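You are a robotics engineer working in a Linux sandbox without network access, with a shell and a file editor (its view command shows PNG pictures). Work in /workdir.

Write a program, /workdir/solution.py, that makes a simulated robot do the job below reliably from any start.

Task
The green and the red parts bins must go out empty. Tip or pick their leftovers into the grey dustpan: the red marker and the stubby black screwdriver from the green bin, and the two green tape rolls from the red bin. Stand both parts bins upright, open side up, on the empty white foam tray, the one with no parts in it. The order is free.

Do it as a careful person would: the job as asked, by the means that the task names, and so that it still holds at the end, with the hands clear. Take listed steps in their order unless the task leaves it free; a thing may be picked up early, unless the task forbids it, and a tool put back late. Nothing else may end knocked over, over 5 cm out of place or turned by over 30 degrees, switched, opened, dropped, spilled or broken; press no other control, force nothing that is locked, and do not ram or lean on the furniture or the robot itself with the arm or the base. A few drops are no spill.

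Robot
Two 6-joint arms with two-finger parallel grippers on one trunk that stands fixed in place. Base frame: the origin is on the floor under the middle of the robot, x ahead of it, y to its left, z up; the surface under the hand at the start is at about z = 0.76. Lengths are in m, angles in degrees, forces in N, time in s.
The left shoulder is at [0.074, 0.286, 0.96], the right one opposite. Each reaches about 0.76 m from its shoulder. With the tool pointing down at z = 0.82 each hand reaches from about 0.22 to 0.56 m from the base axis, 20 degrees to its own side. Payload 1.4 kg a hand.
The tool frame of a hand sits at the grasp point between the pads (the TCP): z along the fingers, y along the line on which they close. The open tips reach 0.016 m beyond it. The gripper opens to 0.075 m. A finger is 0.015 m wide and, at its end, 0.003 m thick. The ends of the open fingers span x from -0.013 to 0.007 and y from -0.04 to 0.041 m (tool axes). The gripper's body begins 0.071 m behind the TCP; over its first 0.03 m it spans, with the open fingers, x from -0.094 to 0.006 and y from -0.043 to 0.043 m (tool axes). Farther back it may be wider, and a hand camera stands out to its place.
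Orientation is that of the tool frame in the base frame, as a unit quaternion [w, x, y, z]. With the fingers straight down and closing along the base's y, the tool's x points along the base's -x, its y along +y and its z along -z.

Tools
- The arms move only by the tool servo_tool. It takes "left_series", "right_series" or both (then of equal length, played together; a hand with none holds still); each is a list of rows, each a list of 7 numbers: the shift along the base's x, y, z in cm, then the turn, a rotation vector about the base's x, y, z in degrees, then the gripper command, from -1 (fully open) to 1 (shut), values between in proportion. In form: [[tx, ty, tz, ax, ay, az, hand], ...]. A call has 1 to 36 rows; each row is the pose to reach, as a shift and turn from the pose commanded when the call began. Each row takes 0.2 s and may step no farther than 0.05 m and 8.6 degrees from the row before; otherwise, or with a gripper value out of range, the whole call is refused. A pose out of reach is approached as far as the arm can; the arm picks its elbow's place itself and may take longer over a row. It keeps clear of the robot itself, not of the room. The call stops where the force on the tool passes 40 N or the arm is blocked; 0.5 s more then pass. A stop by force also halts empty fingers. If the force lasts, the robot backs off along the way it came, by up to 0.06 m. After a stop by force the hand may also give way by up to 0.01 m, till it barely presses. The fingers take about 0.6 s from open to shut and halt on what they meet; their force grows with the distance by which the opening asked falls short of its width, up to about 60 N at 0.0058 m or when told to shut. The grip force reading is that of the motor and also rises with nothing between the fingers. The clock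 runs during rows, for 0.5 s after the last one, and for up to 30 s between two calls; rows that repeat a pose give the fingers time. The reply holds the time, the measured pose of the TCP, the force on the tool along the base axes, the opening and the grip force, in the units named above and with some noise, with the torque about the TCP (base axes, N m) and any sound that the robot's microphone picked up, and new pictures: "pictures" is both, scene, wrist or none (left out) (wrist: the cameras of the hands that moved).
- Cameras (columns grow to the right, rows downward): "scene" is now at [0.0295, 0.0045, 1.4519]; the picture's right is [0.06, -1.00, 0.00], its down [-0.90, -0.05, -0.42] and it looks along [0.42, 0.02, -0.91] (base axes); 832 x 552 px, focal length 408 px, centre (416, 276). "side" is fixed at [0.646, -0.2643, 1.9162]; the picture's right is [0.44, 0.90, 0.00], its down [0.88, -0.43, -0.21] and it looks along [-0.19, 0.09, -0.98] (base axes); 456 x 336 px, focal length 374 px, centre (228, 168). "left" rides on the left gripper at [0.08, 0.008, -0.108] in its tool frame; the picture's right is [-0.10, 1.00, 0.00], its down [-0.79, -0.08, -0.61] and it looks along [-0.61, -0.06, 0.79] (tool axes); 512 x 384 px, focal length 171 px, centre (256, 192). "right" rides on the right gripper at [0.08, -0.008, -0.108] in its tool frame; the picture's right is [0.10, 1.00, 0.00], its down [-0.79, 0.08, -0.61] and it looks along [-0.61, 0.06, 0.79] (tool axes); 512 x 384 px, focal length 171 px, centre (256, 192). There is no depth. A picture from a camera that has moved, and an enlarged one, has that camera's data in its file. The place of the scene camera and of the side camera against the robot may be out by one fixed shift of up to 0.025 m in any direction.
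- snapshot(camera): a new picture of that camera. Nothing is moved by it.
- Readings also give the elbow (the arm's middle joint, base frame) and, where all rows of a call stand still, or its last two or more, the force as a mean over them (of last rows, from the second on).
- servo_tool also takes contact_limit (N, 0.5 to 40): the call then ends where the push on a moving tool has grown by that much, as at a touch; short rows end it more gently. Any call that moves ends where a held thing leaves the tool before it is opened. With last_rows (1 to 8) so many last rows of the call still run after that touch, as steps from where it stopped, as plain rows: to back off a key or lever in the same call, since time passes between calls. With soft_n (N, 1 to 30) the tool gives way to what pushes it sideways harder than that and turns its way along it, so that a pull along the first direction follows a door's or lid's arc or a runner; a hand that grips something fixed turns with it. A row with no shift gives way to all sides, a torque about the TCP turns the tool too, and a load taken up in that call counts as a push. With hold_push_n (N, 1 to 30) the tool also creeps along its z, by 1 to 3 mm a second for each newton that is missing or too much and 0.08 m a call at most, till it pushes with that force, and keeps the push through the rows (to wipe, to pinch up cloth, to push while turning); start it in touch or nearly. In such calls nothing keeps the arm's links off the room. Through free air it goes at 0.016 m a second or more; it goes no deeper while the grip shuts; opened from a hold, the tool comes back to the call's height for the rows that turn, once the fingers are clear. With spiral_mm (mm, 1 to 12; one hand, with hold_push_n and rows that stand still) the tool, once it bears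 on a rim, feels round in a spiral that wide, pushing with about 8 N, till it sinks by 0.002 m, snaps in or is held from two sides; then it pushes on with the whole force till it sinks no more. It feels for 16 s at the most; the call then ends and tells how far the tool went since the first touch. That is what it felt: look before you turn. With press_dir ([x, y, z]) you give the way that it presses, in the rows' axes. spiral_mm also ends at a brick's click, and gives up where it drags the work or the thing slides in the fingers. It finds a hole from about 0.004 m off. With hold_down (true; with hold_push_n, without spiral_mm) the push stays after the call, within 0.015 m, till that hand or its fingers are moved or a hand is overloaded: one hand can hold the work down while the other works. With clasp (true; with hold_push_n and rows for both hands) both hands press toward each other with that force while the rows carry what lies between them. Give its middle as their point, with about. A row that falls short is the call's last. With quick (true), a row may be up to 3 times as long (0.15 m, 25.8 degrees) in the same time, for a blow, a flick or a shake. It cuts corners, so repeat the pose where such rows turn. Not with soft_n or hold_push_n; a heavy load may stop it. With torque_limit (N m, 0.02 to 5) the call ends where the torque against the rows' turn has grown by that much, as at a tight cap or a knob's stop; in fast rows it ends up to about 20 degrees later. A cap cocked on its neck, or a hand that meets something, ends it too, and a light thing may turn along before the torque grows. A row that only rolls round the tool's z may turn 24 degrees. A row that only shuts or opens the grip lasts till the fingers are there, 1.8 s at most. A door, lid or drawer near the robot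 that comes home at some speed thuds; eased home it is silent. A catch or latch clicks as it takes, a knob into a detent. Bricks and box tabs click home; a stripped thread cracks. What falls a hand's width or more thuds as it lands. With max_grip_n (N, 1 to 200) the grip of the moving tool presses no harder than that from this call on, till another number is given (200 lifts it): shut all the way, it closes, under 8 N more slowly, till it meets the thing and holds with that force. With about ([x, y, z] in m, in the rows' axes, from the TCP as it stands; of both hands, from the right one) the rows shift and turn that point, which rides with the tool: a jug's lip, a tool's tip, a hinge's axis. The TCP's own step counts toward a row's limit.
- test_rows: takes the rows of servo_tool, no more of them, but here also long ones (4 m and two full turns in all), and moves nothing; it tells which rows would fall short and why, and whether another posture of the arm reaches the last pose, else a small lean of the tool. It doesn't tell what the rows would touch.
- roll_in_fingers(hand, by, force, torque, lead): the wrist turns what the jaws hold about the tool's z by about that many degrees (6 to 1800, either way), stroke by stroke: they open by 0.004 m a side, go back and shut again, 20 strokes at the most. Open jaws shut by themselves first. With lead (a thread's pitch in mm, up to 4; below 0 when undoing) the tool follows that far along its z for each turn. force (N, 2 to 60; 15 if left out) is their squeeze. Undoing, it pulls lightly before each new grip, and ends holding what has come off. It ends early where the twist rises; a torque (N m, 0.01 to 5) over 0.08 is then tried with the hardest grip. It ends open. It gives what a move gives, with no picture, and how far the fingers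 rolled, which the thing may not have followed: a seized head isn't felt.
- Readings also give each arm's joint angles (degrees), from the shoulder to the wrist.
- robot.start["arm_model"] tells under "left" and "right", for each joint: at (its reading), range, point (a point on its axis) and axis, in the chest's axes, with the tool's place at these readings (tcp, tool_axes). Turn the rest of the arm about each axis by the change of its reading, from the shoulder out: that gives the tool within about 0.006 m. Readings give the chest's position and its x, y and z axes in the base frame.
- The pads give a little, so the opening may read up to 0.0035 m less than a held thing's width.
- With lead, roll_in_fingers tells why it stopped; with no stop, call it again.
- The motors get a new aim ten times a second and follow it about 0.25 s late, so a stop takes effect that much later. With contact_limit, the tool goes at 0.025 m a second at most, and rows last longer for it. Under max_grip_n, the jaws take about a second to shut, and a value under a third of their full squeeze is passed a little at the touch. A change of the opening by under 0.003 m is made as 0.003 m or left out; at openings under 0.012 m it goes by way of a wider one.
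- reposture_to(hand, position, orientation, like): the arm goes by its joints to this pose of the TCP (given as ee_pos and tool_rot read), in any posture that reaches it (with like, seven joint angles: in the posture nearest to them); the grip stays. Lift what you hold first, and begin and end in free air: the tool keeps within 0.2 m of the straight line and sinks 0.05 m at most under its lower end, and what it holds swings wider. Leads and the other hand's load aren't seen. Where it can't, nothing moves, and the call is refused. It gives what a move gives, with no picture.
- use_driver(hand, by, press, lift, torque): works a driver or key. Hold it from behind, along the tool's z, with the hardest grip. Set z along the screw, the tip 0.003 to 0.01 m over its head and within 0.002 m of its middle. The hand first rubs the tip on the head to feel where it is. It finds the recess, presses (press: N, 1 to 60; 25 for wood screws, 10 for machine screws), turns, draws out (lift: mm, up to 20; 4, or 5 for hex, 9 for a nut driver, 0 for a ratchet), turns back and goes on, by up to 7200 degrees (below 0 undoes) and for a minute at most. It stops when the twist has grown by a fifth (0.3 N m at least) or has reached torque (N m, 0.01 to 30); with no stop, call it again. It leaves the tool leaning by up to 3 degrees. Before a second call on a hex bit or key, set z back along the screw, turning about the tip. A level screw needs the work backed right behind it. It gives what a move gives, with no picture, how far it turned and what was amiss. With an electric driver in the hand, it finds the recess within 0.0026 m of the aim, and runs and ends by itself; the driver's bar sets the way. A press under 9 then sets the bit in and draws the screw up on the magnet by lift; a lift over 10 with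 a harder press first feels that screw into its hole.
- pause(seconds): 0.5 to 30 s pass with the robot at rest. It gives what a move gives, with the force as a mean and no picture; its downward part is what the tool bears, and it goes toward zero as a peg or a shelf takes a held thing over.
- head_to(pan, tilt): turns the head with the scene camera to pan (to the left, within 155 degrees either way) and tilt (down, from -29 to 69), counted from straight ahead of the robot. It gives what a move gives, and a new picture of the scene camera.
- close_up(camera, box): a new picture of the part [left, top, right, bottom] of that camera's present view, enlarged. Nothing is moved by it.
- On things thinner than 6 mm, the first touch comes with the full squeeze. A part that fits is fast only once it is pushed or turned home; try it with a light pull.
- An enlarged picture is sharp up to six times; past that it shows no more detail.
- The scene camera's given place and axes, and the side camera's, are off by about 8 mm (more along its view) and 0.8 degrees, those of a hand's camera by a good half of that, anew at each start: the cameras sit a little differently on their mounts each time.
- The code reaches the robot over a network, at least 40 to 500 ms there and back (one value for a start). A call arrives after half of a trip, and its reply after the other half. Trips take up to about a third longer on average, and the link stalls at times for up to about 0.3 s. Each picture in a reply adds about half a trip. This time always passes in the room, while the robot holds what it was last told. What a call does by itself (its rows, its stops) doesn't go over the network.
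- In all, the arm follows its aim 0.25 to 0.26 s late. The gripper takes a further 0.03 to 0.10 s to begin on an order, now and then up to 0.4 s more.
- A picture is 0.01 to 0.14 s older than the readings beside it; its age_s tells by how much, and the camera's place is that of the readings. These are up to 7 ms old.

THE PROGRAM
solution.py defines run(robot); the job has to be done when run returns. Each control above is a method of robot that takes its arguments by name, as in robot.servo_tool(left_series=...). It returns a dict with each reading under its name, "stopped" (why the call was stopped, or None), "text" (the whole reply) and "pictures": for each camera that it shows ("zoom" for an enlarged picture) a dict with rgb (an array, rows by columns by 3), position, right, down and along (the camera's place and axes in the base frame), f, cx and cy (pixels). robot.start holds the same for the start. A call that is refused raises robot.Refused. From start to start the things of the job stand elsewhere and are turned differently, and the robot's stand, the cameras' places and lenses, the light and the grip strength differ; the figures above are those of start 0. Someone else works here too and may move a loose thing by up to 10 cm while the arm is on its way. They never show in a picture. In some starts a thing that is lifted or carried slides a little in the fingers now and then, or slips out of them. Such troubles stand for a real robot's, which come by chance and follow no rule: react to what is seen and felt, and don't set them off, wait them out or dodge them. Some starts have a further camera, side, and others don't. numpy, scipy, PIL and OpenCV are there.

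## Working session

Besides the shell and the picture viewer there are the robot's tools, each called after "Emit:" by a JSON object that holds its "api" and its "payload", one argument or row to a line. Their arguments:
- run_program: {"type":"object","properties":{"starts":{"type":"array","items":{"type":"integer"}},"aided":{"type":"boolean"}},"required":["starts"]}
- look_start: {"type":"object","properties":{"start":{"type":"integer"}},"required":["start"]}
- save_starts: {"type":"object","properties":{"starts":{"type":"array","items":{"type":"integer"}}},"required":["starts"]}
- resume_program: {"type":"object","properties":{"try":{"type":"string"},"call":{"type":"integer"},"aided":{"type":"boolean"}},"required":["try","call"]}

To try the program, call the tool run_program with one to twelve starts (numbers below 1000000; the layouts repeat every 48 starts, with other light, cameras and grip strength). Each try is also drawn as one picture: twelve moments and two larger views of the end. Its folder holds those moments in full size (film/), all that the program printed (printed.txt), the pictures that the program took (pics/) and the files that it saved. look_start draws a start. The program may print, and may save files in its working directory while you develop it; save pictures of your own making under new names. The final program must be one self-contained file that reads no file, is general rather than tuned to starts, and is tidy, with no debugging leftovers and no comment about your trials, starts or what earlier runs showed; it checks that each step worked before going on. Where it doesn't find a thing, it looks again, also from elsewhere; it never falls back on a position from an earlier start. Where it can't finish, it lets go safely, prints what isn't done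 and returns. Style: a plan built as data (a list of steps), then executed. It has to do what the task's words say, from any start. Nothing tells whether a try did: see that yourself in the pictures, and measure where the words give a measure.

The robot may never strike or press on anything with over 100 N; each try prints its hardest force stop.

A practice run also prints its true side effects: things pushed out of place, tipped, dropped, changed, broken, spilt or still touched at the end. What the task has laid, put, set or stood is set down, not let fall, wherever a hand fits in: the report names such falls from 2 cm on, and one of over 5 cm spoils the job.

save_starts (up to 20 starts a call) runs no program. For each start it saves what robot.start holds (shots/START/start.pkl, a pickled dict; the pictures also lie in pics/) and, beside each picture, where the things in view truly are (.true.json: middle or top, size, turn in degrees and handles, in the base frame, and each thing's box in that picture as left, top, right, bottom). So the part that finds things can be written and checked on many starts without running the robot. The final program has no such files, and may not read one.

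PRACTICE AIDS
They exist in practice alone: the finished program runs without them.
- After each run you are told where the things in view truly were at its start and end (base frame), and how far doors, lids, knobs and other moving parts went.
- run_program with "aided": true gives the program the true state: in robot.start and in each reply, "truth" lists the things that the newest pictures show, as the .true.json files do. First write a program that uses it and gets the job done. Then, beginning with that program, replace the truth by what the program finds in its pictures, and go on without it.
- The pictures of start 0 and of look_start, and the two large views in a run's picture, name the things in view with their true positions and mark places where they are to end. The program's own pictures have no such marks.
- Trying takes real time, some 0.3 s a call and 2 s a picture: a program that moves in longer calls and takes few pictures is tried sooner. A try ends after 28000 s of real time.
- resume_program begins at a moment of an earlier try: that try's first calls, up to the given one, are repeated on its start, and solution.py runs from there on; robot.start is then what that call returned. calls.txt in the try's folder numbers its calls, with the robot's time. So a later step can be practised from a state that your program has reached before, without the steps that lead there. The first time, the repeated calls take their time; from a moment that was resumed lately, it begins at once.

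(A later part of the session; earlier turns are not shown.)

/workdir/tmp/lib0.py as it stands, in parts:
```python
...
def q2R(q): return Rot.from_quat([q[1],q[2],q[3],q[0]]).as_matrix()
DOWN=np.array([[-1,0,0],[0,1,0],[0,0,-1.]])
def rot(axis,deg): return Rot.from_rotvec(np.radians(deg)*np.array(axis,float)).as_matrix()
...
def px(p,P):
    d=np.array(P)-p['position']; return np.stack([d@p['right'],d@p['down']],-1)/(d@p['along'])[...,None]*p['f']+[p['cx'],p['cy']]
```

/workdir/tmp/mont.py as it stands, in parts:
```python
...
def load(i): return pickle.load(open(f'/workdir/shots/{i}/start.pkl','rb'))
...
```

View /workdir/runs/005_start4/film.png

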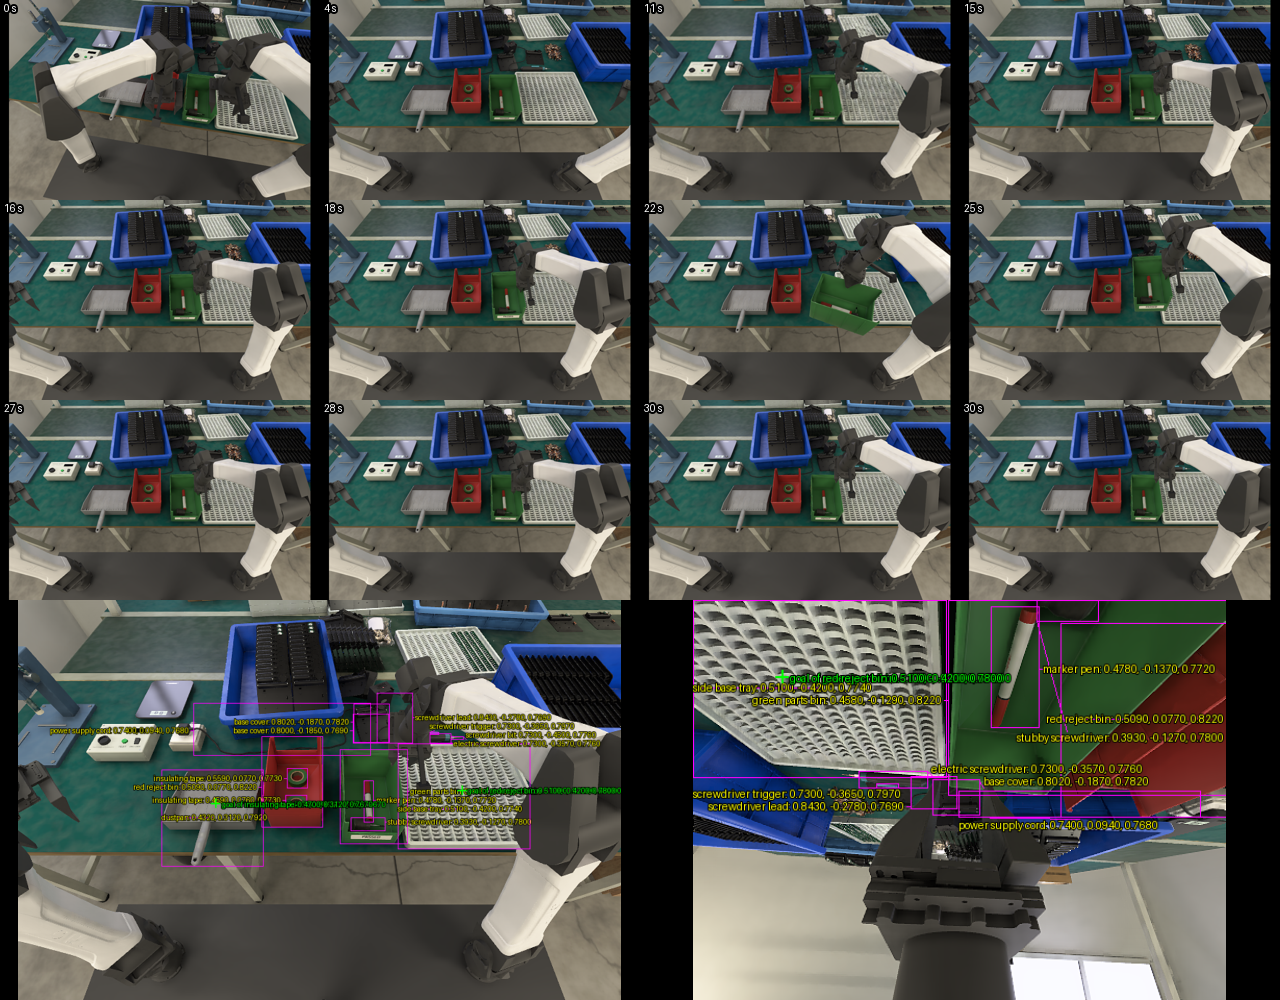

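```bash
cd /workdir; python3 - <<'E'
import cv2,numpy as np,glob
d='/workdir/runs/005_start4/pics/'
a=cv2.imread(d+'003_zoom.png'); b=cv2.imread(d+'017_zoom.png')
c=[cv2.imread(d+f) for f in('004_right.png','005_zoom.png','011_right.png')]
c=np.hstack(c); c=np.pad(c,((0,0),(0,1664-c.shape[1]),(0,0)))
cv2.imwrite('/workdir/tmp/a.png',np.vstack([np.hstack([a,b]),c]))
E
```

```text
(no output)
```

View /workdir/tmp/a.png

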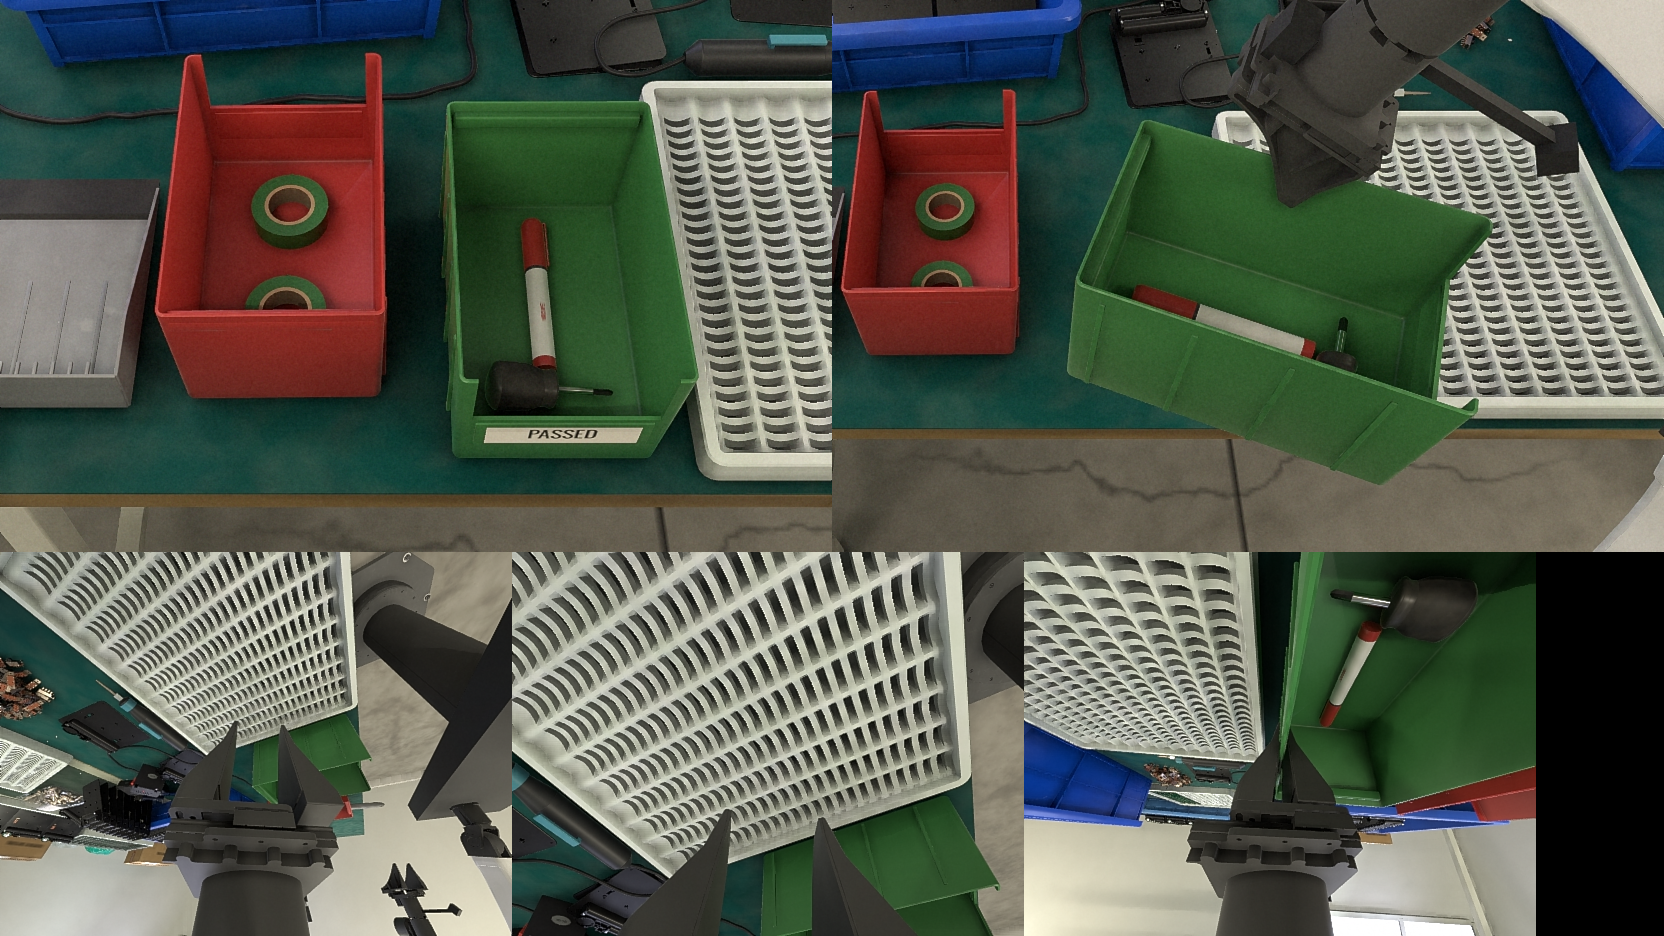

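```bash
cd /workdir; cat > tmp/fitbin.py <<'E'
import json,numpy as np
from scipy.optimize import least_squares
from scipy.spatial.transform import Rotation as Rot
def cam(f):
    c=json.load(open(f)); return np.array(c['position']),np.array([c['right'],c['down'],c['along']]),c['f'],np.array([c['cx'],c['cy']])
# u toward front, v left of it
def P(name,sv,m):
    Lb,Lf,W,Wb,Lbb,Lfb,Hf,Wi,Lib,Lif=m
    return {'bt':(-Lb,sv*W,.125),'ft':(Lf,sv*W,.125),'bb':(-Lbb,sv*Wb,0),'fb':(Lfb,sv*Wb,0),'fw':(Lfb,sv*0.061,Hf),'ib':(-Lib,sv*Wi,.004),'if':(Lif,sv*Wi,.004)}[name]
views=[('runs/005_start4/pics/003_zoom.json',[((.509,.077,1),[('bt',1,158,313),('bt',-1,386,311),('ft',1,186,56),('ft',-1,379,54),('bb',1,186,399),('bb',-1,381,396),('if',1,215,162),('if',-1,366,162),('fw',1,210,106),('fw',-1,364,103)]),
   ((.46,-.12,180),[('bt',-1,447,102),('bt',1,645,101),('ft',-1,452,378),('ft',1,697,378),('fb',-1,453,458),('fb',1,646,458),('ib',1,611,207)])]),
 ('runs/004_start0/pics/004_zoom.json',[((.40,.019,182),[('bt',-1,41,38),('bt',1,269,29),('ft',-1,33,367),('ft',1,302,357),('fb',-1,63,436),('fb',1,279,428),('ib',-1,69,144),('ib',1,248,138)]),
   ((.365,-.153,0),[('ft',1,310,74),('ft',-1,542,70),('bt',1,313,421),('bt',-1,620,420),('bb',1,328,484),('bb',-1,552,478),('if',-1,491,176)])])]
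def res(x,pr=False):
    m=x[:10]; r=[]
    for k,(f,bs) in enumerate(views):
        p,R,F,c=cam(f); d=x[10+6*k:16+6*k]; p=p+d[:3]; R=R@Rot.from_rotvec(d[3:]).as_matrix()
        for (bx,by,yaw),pts in bs:
            Z=Rot.from_euler('z',yaw,degrees=True).as_matrix()
            for n,sv,u,v in pts:
                q=R@(Z@P(n,sv,m)+[bx,by,.76]-p); e=q[:2]/q[2]*F+c-[u,v]; r+=list(e)
                if pr: print(n,sv,e.round(1))
        r+=list(d[:3]/0.02)+list(d[3:]/0.015)
    r.append((m[0]+m[1]-0.235)*2000); r.append((m[0]-m[1])*2000)
    return r
x=np.r_[.1175,.1175,.075,.072,.115,.115,.065,.068,.11,.11,np.zeros(12)]
s=least_squares(res,x); print(dict(zip('Lb,Lf,W,Wb,Lbb,Lfb,Hf,Wi,Lib,Lif'.split(','),s.x[:10].round(4)))); print(s.x[10:].round(4)); print(np.std(s.fun))
E
python3 tmp/fitbin.py
python3 - <<'E'
import cv2,numpy as np
d='/workdir/runs/005_start4/pics/'
a=cv2.imread(d+'003_zoom.png'); b=cv2.imread(d+'017_zoom.png')
def up(i): return cv2.resize(((i/255.)**0.7*255).astype('uint8'),None,fx=3,fy=3,interpolation=cv2.INTER_CUBIC)
cv2.imwrite('/workdir/tmp/a.png',np.vstack([np.hstack([up(a[40:190,160:400]),up(a[330:480,440:710])]),np.hstack([up(b[200:350,450:690]),up(b[350:500,420:690])])]))
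E
```

```text
{'Lb': np.float64(0.1177), 'Lf': np.float64(0.1173), 'W': np.float64(0.0767), 'Wb': np.float64(0.0713), 'Lbb': np.float64(0.1146), 'Lfb': np.float64(0.1152), 'Hf': np.float64(0.0722), 'Wi': np.float64(0.0674), 'Lib': np.float64(0.1115), 'Lif': np.float64(0.1112)}
[-0.0242  0.0044  0.0203 -0.002   0.0148 -0.0017 -0.002  -0.0151  0.0151
 -0.0346 -0.0052 -0.0047]
2.860429463919005
```

View /workdir/tmp/a.png

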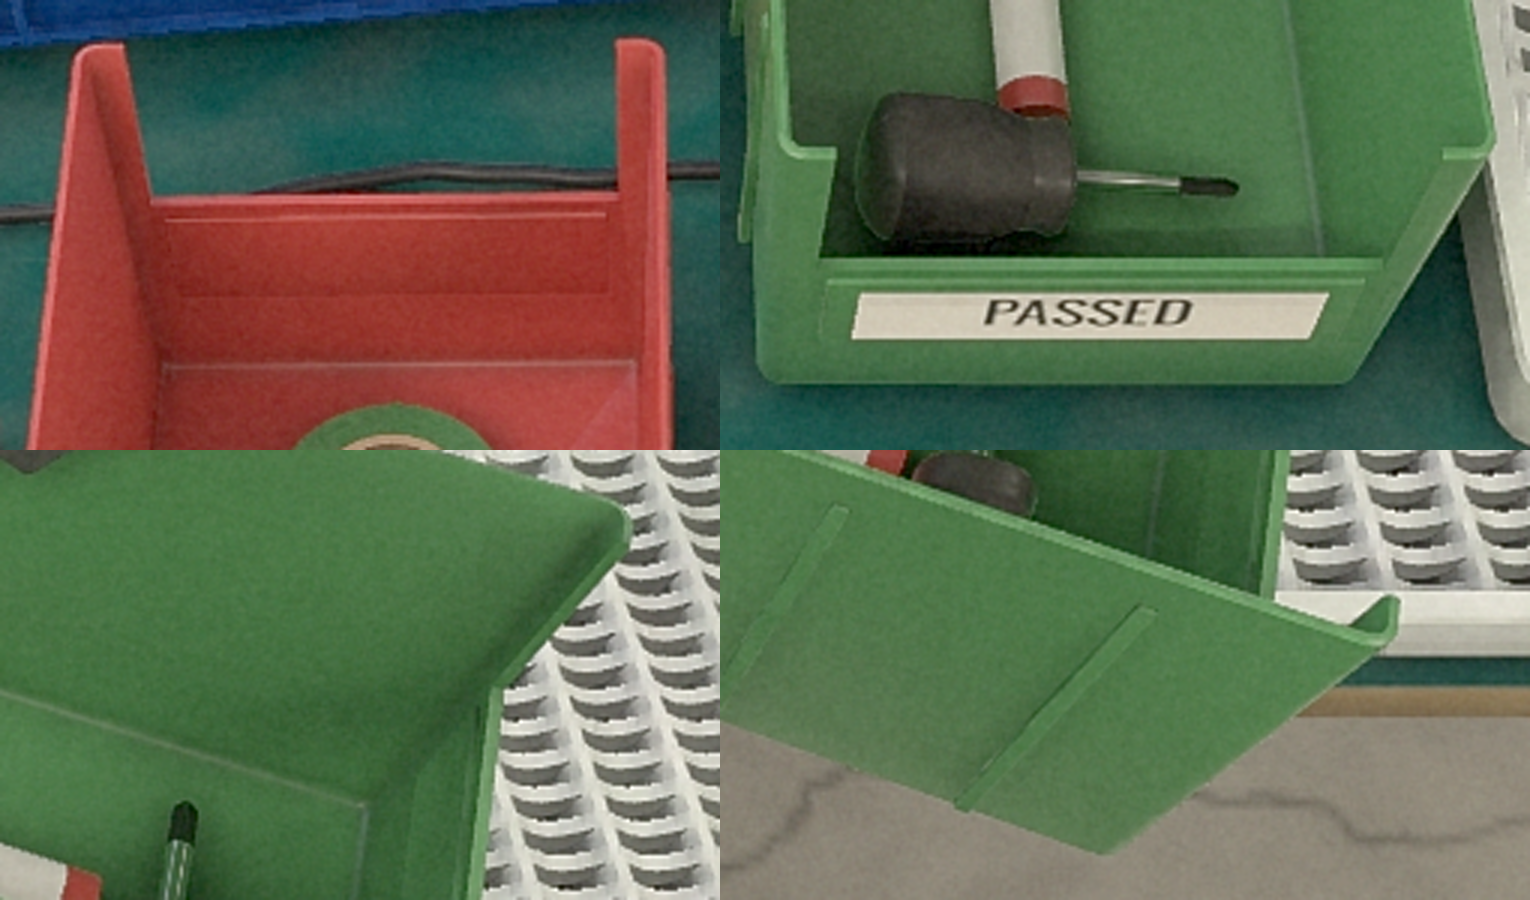

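```bash
cd /workdir
cat > tmp/col.py <<'E'
import sys; sys.path.insert(0,'/workdir/tmp')
from lib0 import *
import cv2, json
ims=[]
for i in (1,2,3,4,5,8,10,14,16,18,22,29):
    s=pickle.load(open(f'/workdir/shots/{i}/start.pkl','rb'))
    ims.append(np.hstack([s['pictures'][c]['rgb'][20:260,60:372] if c=='left' else s['pictures'][c]['rgb'][20:260,150:462] for c in('left','right')]))
M=np.vstack([np.hstack(ims[k:k+3]) for k in range(0,12,3)])
cv2.imwrite('/workdir/tmp/a.png',M[:,:,::-1])
hsv=cv2.cvtColor(cv2.GaussianBlur(M,(0,0),0.8).astype('float32')/255,cv2.COLOR_RGB2HSV)
for k in range(12):
  for j in range(2):
    t=hsv[240*(k//3):240*(k//3+1),624*(k%3)+312*j:624*(k%3)+312*(j+1)].reshape(-1,3)
    out=[]
    for lo,hi in((-30,25),(70,145),(145,200)):
        h=(t[:,0]+30)%360-30; m=(h>lo)&(h<hi)&(t[:,1]>0.3)&(t[:,2]>0.06)
        if m.sum()>100: out.append('H%s S%s V%s'%(np.percentile(h[m],[5,50,95]).round().astype(int),np.percentile(t[m,1],[10,50]).round(2),np.percentile(t[m,2],[5,50]).round(2)))
    print(k,j,' | '.join(out))
E
python3 tmp/col.py
```

```text
0 0 H[ 1  3 15] S[0.56 0.75] V[0.25 0.46] | H[ 85 112 121] S[0.34 0.42] V[0.22 0.37] | H[158 170 174] S[0.39 0.51] V[0.13 0.24]
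0 1 H[1 2 9] S[0.49 0.73] V[0.24 0.39] | H[114 122 130] S[0.35 0.43] V[0.21 0.35] | H[162 176 180] S[0.4  0.51] V[0.12 0.27]
1 0 H[ 0  2 11] S[0.56 0.74] V[0.2 0.4] | H[ 95 122 124] S[0.37 0.47] V[0.18 0.27] | H[156 172 177] S[0.4  0.52] V[0.11 0.19]
1 1 H[ 1  3 10] S[0.53 0.75] V[0.19 0.38] | H[110 118 129] S[0.36 0.47] V[0.19 0.26] | H[158 171 176] S[0.39 0.49] V[0.09 0.22]
2 0 H[ 1  4 12] S[0.56 0.72] V[0.25 0.43] | H[ 94 120 135] S[0.36 0.47] V[0.18 0.3 ] | H[155 168 172] S[0.41 0.54] V[0.09 0.2 ]
2 1 H[2 4 9] S[0.54 0.73] V[0.23 0.4 ] | H[109 117 126] S[0.39 0.51] V[0.18 0.26] | H[154 169 174] S[0.39 0.49] V[0.13 0.25]
3 0 H[ 2  5 22] S[0.44 0.77] V[0.21 0.45] | H[ 78 109 137] S[0.37 0.51] V[0.18 0.31] | H[150 160 167] S[0.4  0.51] V[0.13 0.24]
3 1 H[ 3  5 14] S[0.58 0.72] V[0.24 0.43] | H[107 116 127] S[0.4 0.5] V[0.17 0.29] | H[153 165 169] S[0.42 0.51] V[0.17 0.28]
4 0 H[-1  1  8] S[0.51 0.68] V[0.28 0.51] | H[118 129 135] S[0.36 0.47] V[0.3  0.44] | H[167 177 181] S[0.42 0.56] V[0.2  0.33]
4 1 H[ 1  3 11] S[0.45 0.71] V[0.27 0.42] | H[119 123 133] S[0.38 0.45] V[0.22 0.34] | H[161 173 177] S[0.41 0.5 ] V[0.14 0.31]
5 0 H[-2  1 11] S[0.5  0.69] V[0.27 0.48] | H[124 129 135] S[0.37 0.48] V[0.28 0.37] | H[170 180 185] S[0.41 0.56] V[0.16 0.29]
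5 1 H[ 0  2 12] S[0.52 0.75] V[0.18 0.33] | H[120 125 133] S[0.39 0.49] V[0.17 0.27] | H[164 176 180] S[0.42 0.52] V[0.15 0.26]
6 0 H[ 2  3 13] S[0.57 0.75] V[0.22 0.4 ] | H[ 81 122 135] S[0.35 0.46] V[0.18 0.27] | H[158 169 173] S[0.42 0.57] V[0.13 0.22]
6 1 H[ 3  4 17] S[0.43 0.74] V[0.2  0.35] | H[103 116 128] S[0.41 0.52] V[0.17 0.25] | H[155 167 170] S[0.42 0.54] V[0.13 0.24]
7 0 H[-2  1  6] S[0.56 0.71] V[0.2  0.35] | H[104 130 136] S[0.38 0.49] V[0.2  0.31] | H[169 180 189] S[0.41 0.55] V[0.15 0.2 ]
7 1 H[1 2 8] S[0.56 0.75] V[0.24 0.4 ] | H[112 121 136] S[0.36 0.44] V[0.19 0.3 ] | H[157 174 178] S[0.39 0.54] V[0.1  0.22]
8 0 H[-7 -2  2] S[0.49 0.63] V[0.23 0.39] | H[127 141 144] S[0.48 0.6 ] V[0.22 0.34] | H[150 184 195] S[0.38 0.65] V[0.18 0.27]
8 1 H[ 3  4 12] S[0.59 0.76] V[0.28 0.46] | H[108 119 132] S[0.38 0.49] V[0.18 0.35] | H[152 166 170] S[0.4  0.54] V[0.09 0.27]
9 0 H[ 1  2 14] S[0.49 0.71] V[0.21 0.37] | H[ 92 123 132] S[0.37 0.48] V[0.14 0.26] | H[162 175 178] S[0.44 0.58] V[0.12 0.22]
9 1 H[ 2  6 19] S[0.61 0.71] V[0.31 0.36] | H[120 124 128] S[0.41 0.46] V[0.2  0.29] | H[165 176 182] S[0.42 0.52] V[0.19 0.3 ]
10 0 H[-2  2  8] S[0.53 0.67] V[0.27 0.45] | H[125 132 135] S[0.41 0.53] V[0.26 0.39] | H[169 178 183] S[0.44 0.57] V[0.16 0.29]
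10 1 H[ 1  3 13] S[0.47 0.74] V[0.16 0.33] | H[117 122 127] S[0.4 0.5] V[0.14 0.25] | H[161 172 178] S[0.41 0.48] V[0.14 0.26]
11 0 H[ 1  4 13] S[0.56 0.7 ] V[0.17 0.34] | H[102 122 126] S[0.38 0.5 ] V[0.16 0.27] | H[161 169 174] S[0.43 0.56] V[0.13 0.21]
11 1 H[ 0  3 11] S[0.53 0.71] V[0.21 0.42] | H[116 122 129] S[0.36 0.47] V[0.13 0.27] | H[160 173 180] S[0.41 0.51] V[0.09 0.26]
```

View /workdir/tmp/a.png

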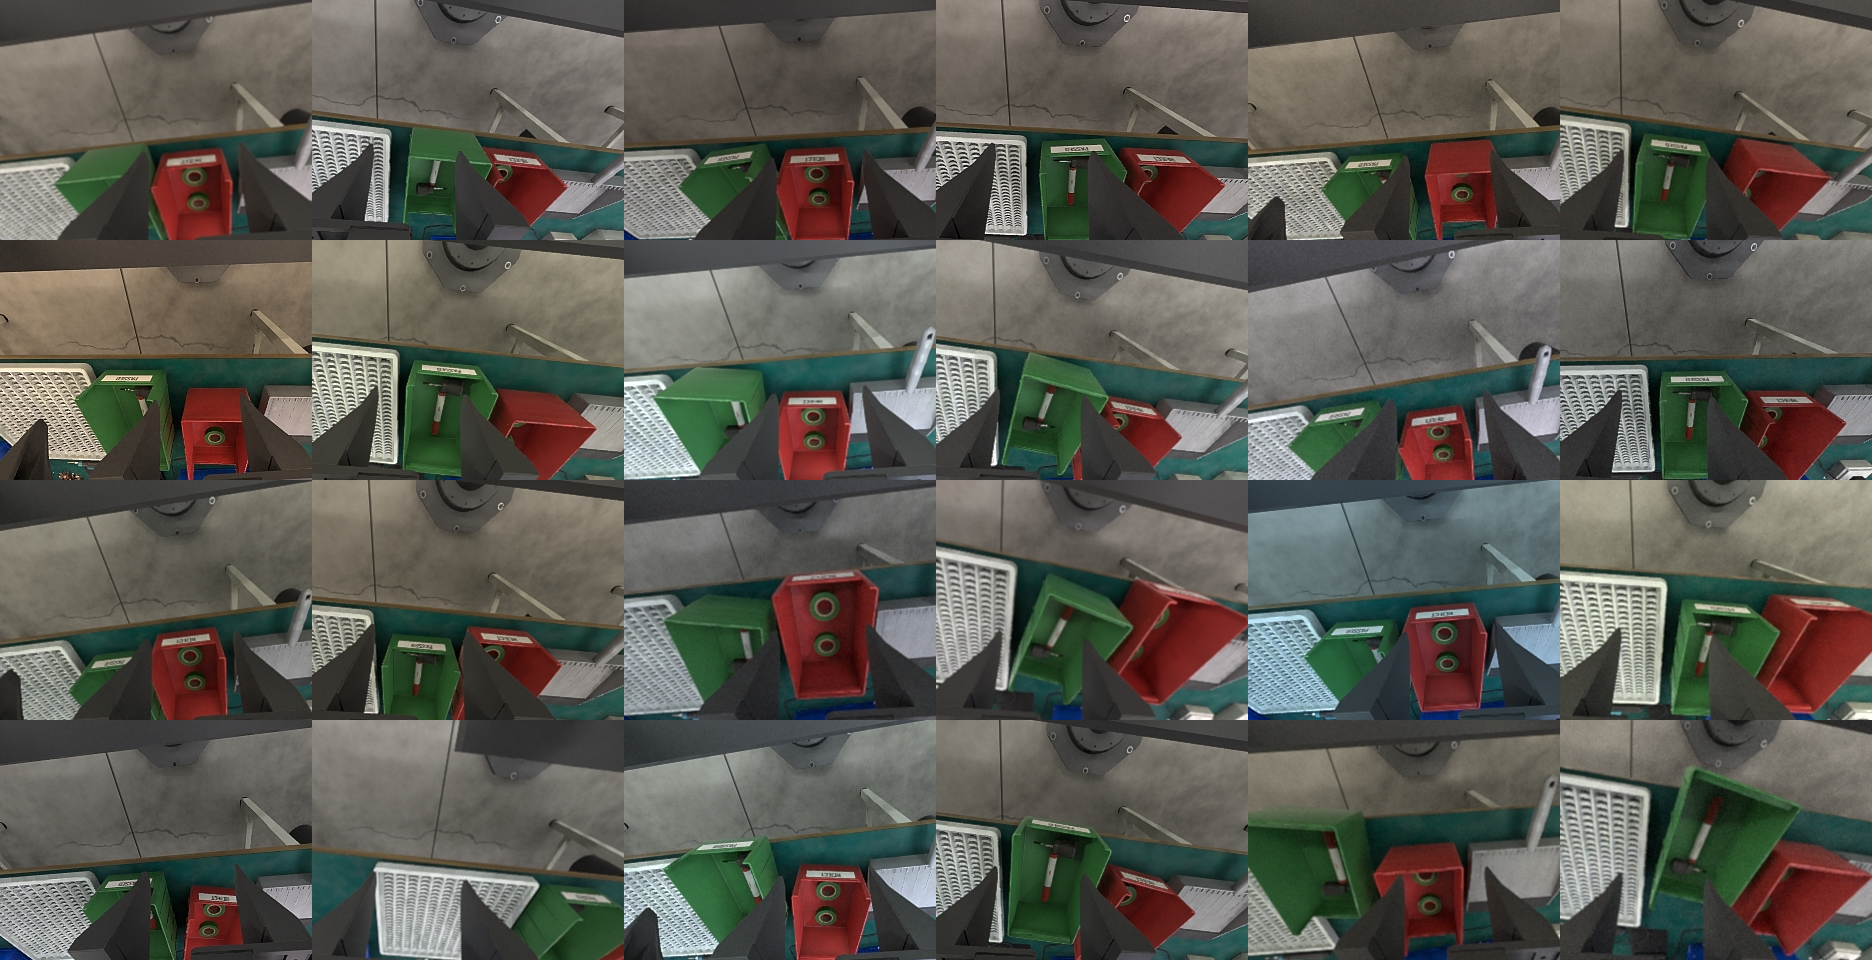

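```bash
cd /workdir; cat > tmp/fing.py <<'E'
import sys; sys.path.insert(0,'/workdir/tmp')
from lib0 import *
import cv2, json
rows=[]
for h in('left','right'):
    ims=[]
    for i in (0,4,8,18):
        s=pickle.load(open(f'/workdir/shots/{i}/start.pkl','rb')); p=s['pictures'][h]
        P=np.array(s[h+'_ee_pos']); Rm=q2R(s[h+'_tool_rot'])
        print(h,(Rm.T@(p['position']-P)).round(4),(np.array([p['right'],p['down'],p['along']])@Rm).round(3).tolist())
        im=cv2.resize(((p['rgb'][150:384,130:364]/255.)**0.6*255).astype('uint8'),None,fx=2,fy=2,interpolation=cv2.INTER_CUBIC)
        for sg in(1,-1):
            for poly in ([(.007,.0375,.016),(-.007,.0375,.016),(-.06,.0375,-.035),(-.094,.0375,-.045),(-.094,.0375,-.056),(.007,.0375,-.056)],[(.007,.0375,.016),(.007,.0405,.016),(.007,.0475,-.015),(.007,.0555,-.035),(.007,.0625,-.045),(.007,.0625,-.056)]):
                q=(px(p,(np.array(poly)*[1,sg,1])@Rm.T+P)-[130,150])*2
                cv2.polylines(im,[np.int32(q)],False,(255,255,0),1)
        ims.append(im)
    rows.append(np.hstack(ims))
cv2.imwrite('/workdir/tmp/a.png',np.vstack(rows)[:,:,::-1])
E
python3 tmp/fing.py
```

```text
left [ 0.0795  0.0077 -0.1079] [[-0.098, 0.995, -0.0], [-0.788, -0.078, -0.611], [-0.608, -0.06, 0.791]]
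left [ 0.0798  0.0078 -0.1078] [[-0.099, 0.995, 0.0], [-0.787, -0.078, -0.612], [-0.609, -0.061, 0.791]]
left [ 0.0803  0.0076 -0.1078] [[-0.096, 0.995, 0.001], [-0.787, -0.076, -0.612], [-0.609, -0.06, 0.791]]
left [ 0.0795  0.0081 -0.1082] [[-0.097, 0.995, -0.001], [-0.787, -0.077, -0.612], [-0.609, -0.058, 0.791]]
right [ 0.0803 -0.0081 -0.1077] [[0.097, 0.995, -0.001], [-0.787, 0.076, -0.612], [-0.609, 0.06, 0.791]]
right [ 0.0807 -0.0079 -0.1072] [[0.098, 0.995, -0.001], [-0.786, 0.077, -0.613], [-0.61, 0.061, 0.79]]
right [ 0.0799 -0.0075 -0.1075] [[0.098, 0.995, 0.001], [-0.788, 0.078, -0.611], [-0.609, 0.059, 0.791]]
right [ 0.0793 -0.008  -0.1078] [[0.098, 0.995, -0.001], [-0.787, 0.077, -0.612], [-0.609, 0.061, 0.791]]
```

View /workdir/tmp/a.png

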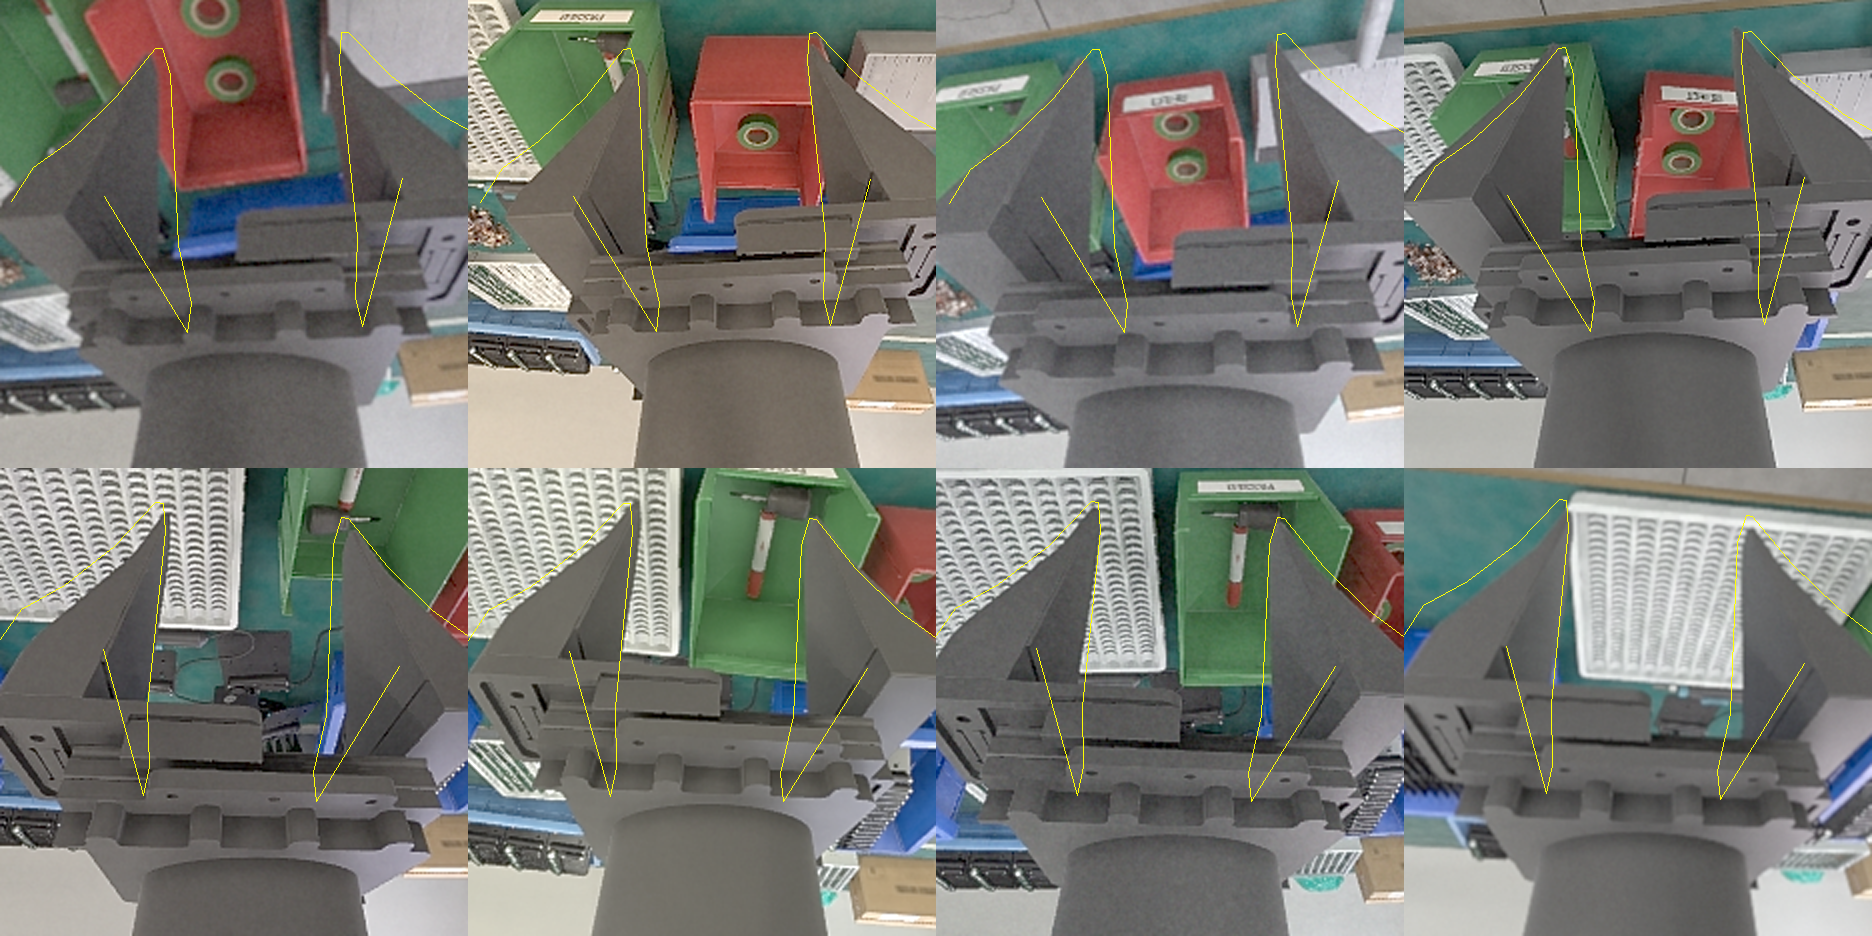

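```bash
cd /workdir; cat > tmp/kin2.py <<'E'
import numpy as np
def joints(hand, pos, axes):
    side = 1 if hand == "left" else -1
    pos, axes = np.asarray(pos, float), np.asarray(axes, float)
    tx, tz = axes[..., :, 0], axes[..., :, 2]
    w = pos - 0.044 * tx - 0.1663 * tz - [0.06, 0.3 * side, 0.9602]
    yaw = np.arctan2(w[..., 1], w[..., 0])
    c, s = np.cos(yaw), np.sin(yaw)
    out, lat = tz[..., 0] * c + tz[..., 1] * s, tz[..., 1] * c - tz[..., 0] * s
    pitch = np.arctan2(-tz[..., 2], out)
    r = np.hypot(w[..., 0], w[..., 1]) - 0.02 - 0.074 * np.cos(pitch)
    z = w[..., 2] + 0.074 * np.sin(pitch)
    a, b, d = 0.264, 0.2522, np.hypot(r, z)
    bend = np.arccos(np.clip((d * d - a * a - b * b) / (2 * a * b), -1, 1))
    q2 = np.arctan2(r, z) - np.arctan2(b * np.sin(bend), a + b * np.cos(bend))
    q3 = bend + np.radians(13.76)
    q4 = pitch - q2 - q3 + np.pi / 2
    x0 = np.stack([-np.sin(pitch) * c, -np.sin(pitch) * s, -np.cos(pitch)], -1)
    q6 = np.arctan2(np.sum(np.cross(x0, tx) * tz, -1), np.sum(x0 * tx, -1))
    q5 = np.arcsin(np.clip(lat, -1, 1))
    return np.degrees(np.stack([-side*yaw, q2, q3, q4, np.pi/2+side*q5, -side*q6], -1)), a + b - d
E
cat tmp/lib0.py tmp/kin2.py > solution.py; cat >> solution.py <<'E'
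def run(robot):
    rng=np.random.default_rng(1)
    st=robot.start; log=[dict(reply=st)]
    cmd={h:(np.array(st[h+'_ee_pos']),q2R(st[h+'_tool_rot'])) for h in('left','right')}
    G={'left':-1,'right':-1}
    def go(pictures='none',**t):
        D={h:(np.array(v[0])-cmd[h][0],Rot.from_matrix(v[1]@cmd[h][1].T).as_rotvec(degrees=True)) for h,v in t.items()}
        n=max(int(max(1,np.ceil(np.linalg.norm(d)/0.03),np.ceil(np.linalg.norm(w)/7))) for d,w in D.values())
        x=robot.servo_tool(**{h+'_series':[[*(d*100*min(1,k/n)),*(w*min(1,k/n)),G[h]] for k in range(1,n+2)] for h,(d,w) in D.items()},pictures=pictures)
        if 'reach' in x['text'] or x['stopped']: print([l for l in x['text'].split('\n') if 'reach' in l],x['stopped'])
        for h,v in t.items(): cmd[h]=(np.array(v[0],float),v[1])
        log.append(dict(reply=x,cmd=dict(cmd),moved=list(t)))
        return x
    def O(yaw,tilt): return rot([0,0,1],yaw)@rot([0,1,0],-tilt)@DOWN
    park=dict(left=([0.22,0.56,1.0],O(50,10)),right=([0.18,-0.60,1.0],O(-60,10)))
    go(**park)
    x=robot.head_to(pan=0,tilt=58); log.append(dict(reply=x))
    T={t['name']:np.array(t['centre']) for t in x['truth'] if 'centre' in t}
    r,g,p=T['red reject bin'],T['green parts bin'],T['dustpan']
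    G['left']=0
    def ok(h,P,Rm):
        P=np.array(P,float)
        for k in range(30):
            q,m=joints(h,P,Rm)
            if m>0.012 and abs(q[3])<84: return P,Rm
            P[0]-=0.01; P[2]=max(0.94,P[2]-0.003)
        return P,Rm
    for P,Rm in (([p[0],p[1],0.95],O(0,10)),([r[0]-.08,r[1]+.07,.98],O(0,15)),([r[0]-.02,r[1],.95],O(0,5)),([r[0],r[1],.95],O(-50,5)),([r[0],r[1]+.05,.95],O(0,30)),([g[0]-.06,g[1]+.1,.97],O(-30,25))):
        go(left=ok('left',P,Rm),pictures='wrist')
    go(left=park['left'])
    G['right']=0
    for P,Rm in (([.42,-.45,0.95],O(0,10)),([g[0]-.08,g[1]-.07,.98],O(0,15)),([g[0],g[1]-.07,.95],O(0,30)),([r[0]-.08,r[1]-.07,.97],O(0,30))):
        go(right=ok('right',P,Rm),pictures='wrist')
    go(right=([.4,-.3,.95],O(0,15)),left=([.4,.3,.95],O(0,15)))
    for k in range(24):
        s=(0.002,0.005,0.02)[k%3]
        go(**{h:(np.array([.4,.3*sg,.95])*0.2+0.8*cmd[h][0]+rng.normal(0,s,3),Rot.from_rotvec(rng.normal(0,s*2,3)).as_matrix()@cmd[h][1]) for h,sg in(('left',1),('right',-1))})
    pickle.dump(log,open('log.pkl','wb'))
E
python3 - <<'E'
import sys; sys.path.insert(0,'/workdir/tmp')
from lib0 import *; from kin2 import *
for x in pickle.load(open('/workdir/runs/005_start4/log.pkl','rb'))[::5]:
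    for h in('left','right'):
        if h+'_ee_pos' in x: print(joints(h,x[h+'_ee_pos'],q2R(x[h+'_tool_rot']))[0].round(1),x[h+'_joint angles'])
E
```

```text
[-42.7  13.3  84.6  82.   90.4  -2.6] [-42.8, 13.2, 0.0, 84.5, 82.1, 90.4, -2.7]
[-48.5  20.9  75.   83.5  90.2  -8.6] [-48.5, 21.0, 0.0, 75.0, 83.6, 90.2, -8.6]
[-42.8  13.3  84.5  82.   90.4  -2.7] [-42.8, 13.3, 0.0, 84.5, 82.0, 90.4, -2.7]
[16.2 18.3 88.5 49.2 95.7 13.8] [16.2, 18.3, 0.0, 88.5, 49.1, 95.7, 13.9]
[-42.8  13.4  84.4  82.   90.4  -2.6] [-42.8, 13.3, 0.0, 84.5, 82.0, 90.4, -2.7]
[ 16.4  22.9 102.6  31.1  96.4  15. ] [16.5, 23.0, 0.0, 102.5, 31.1, 96.5, 15.0]
```

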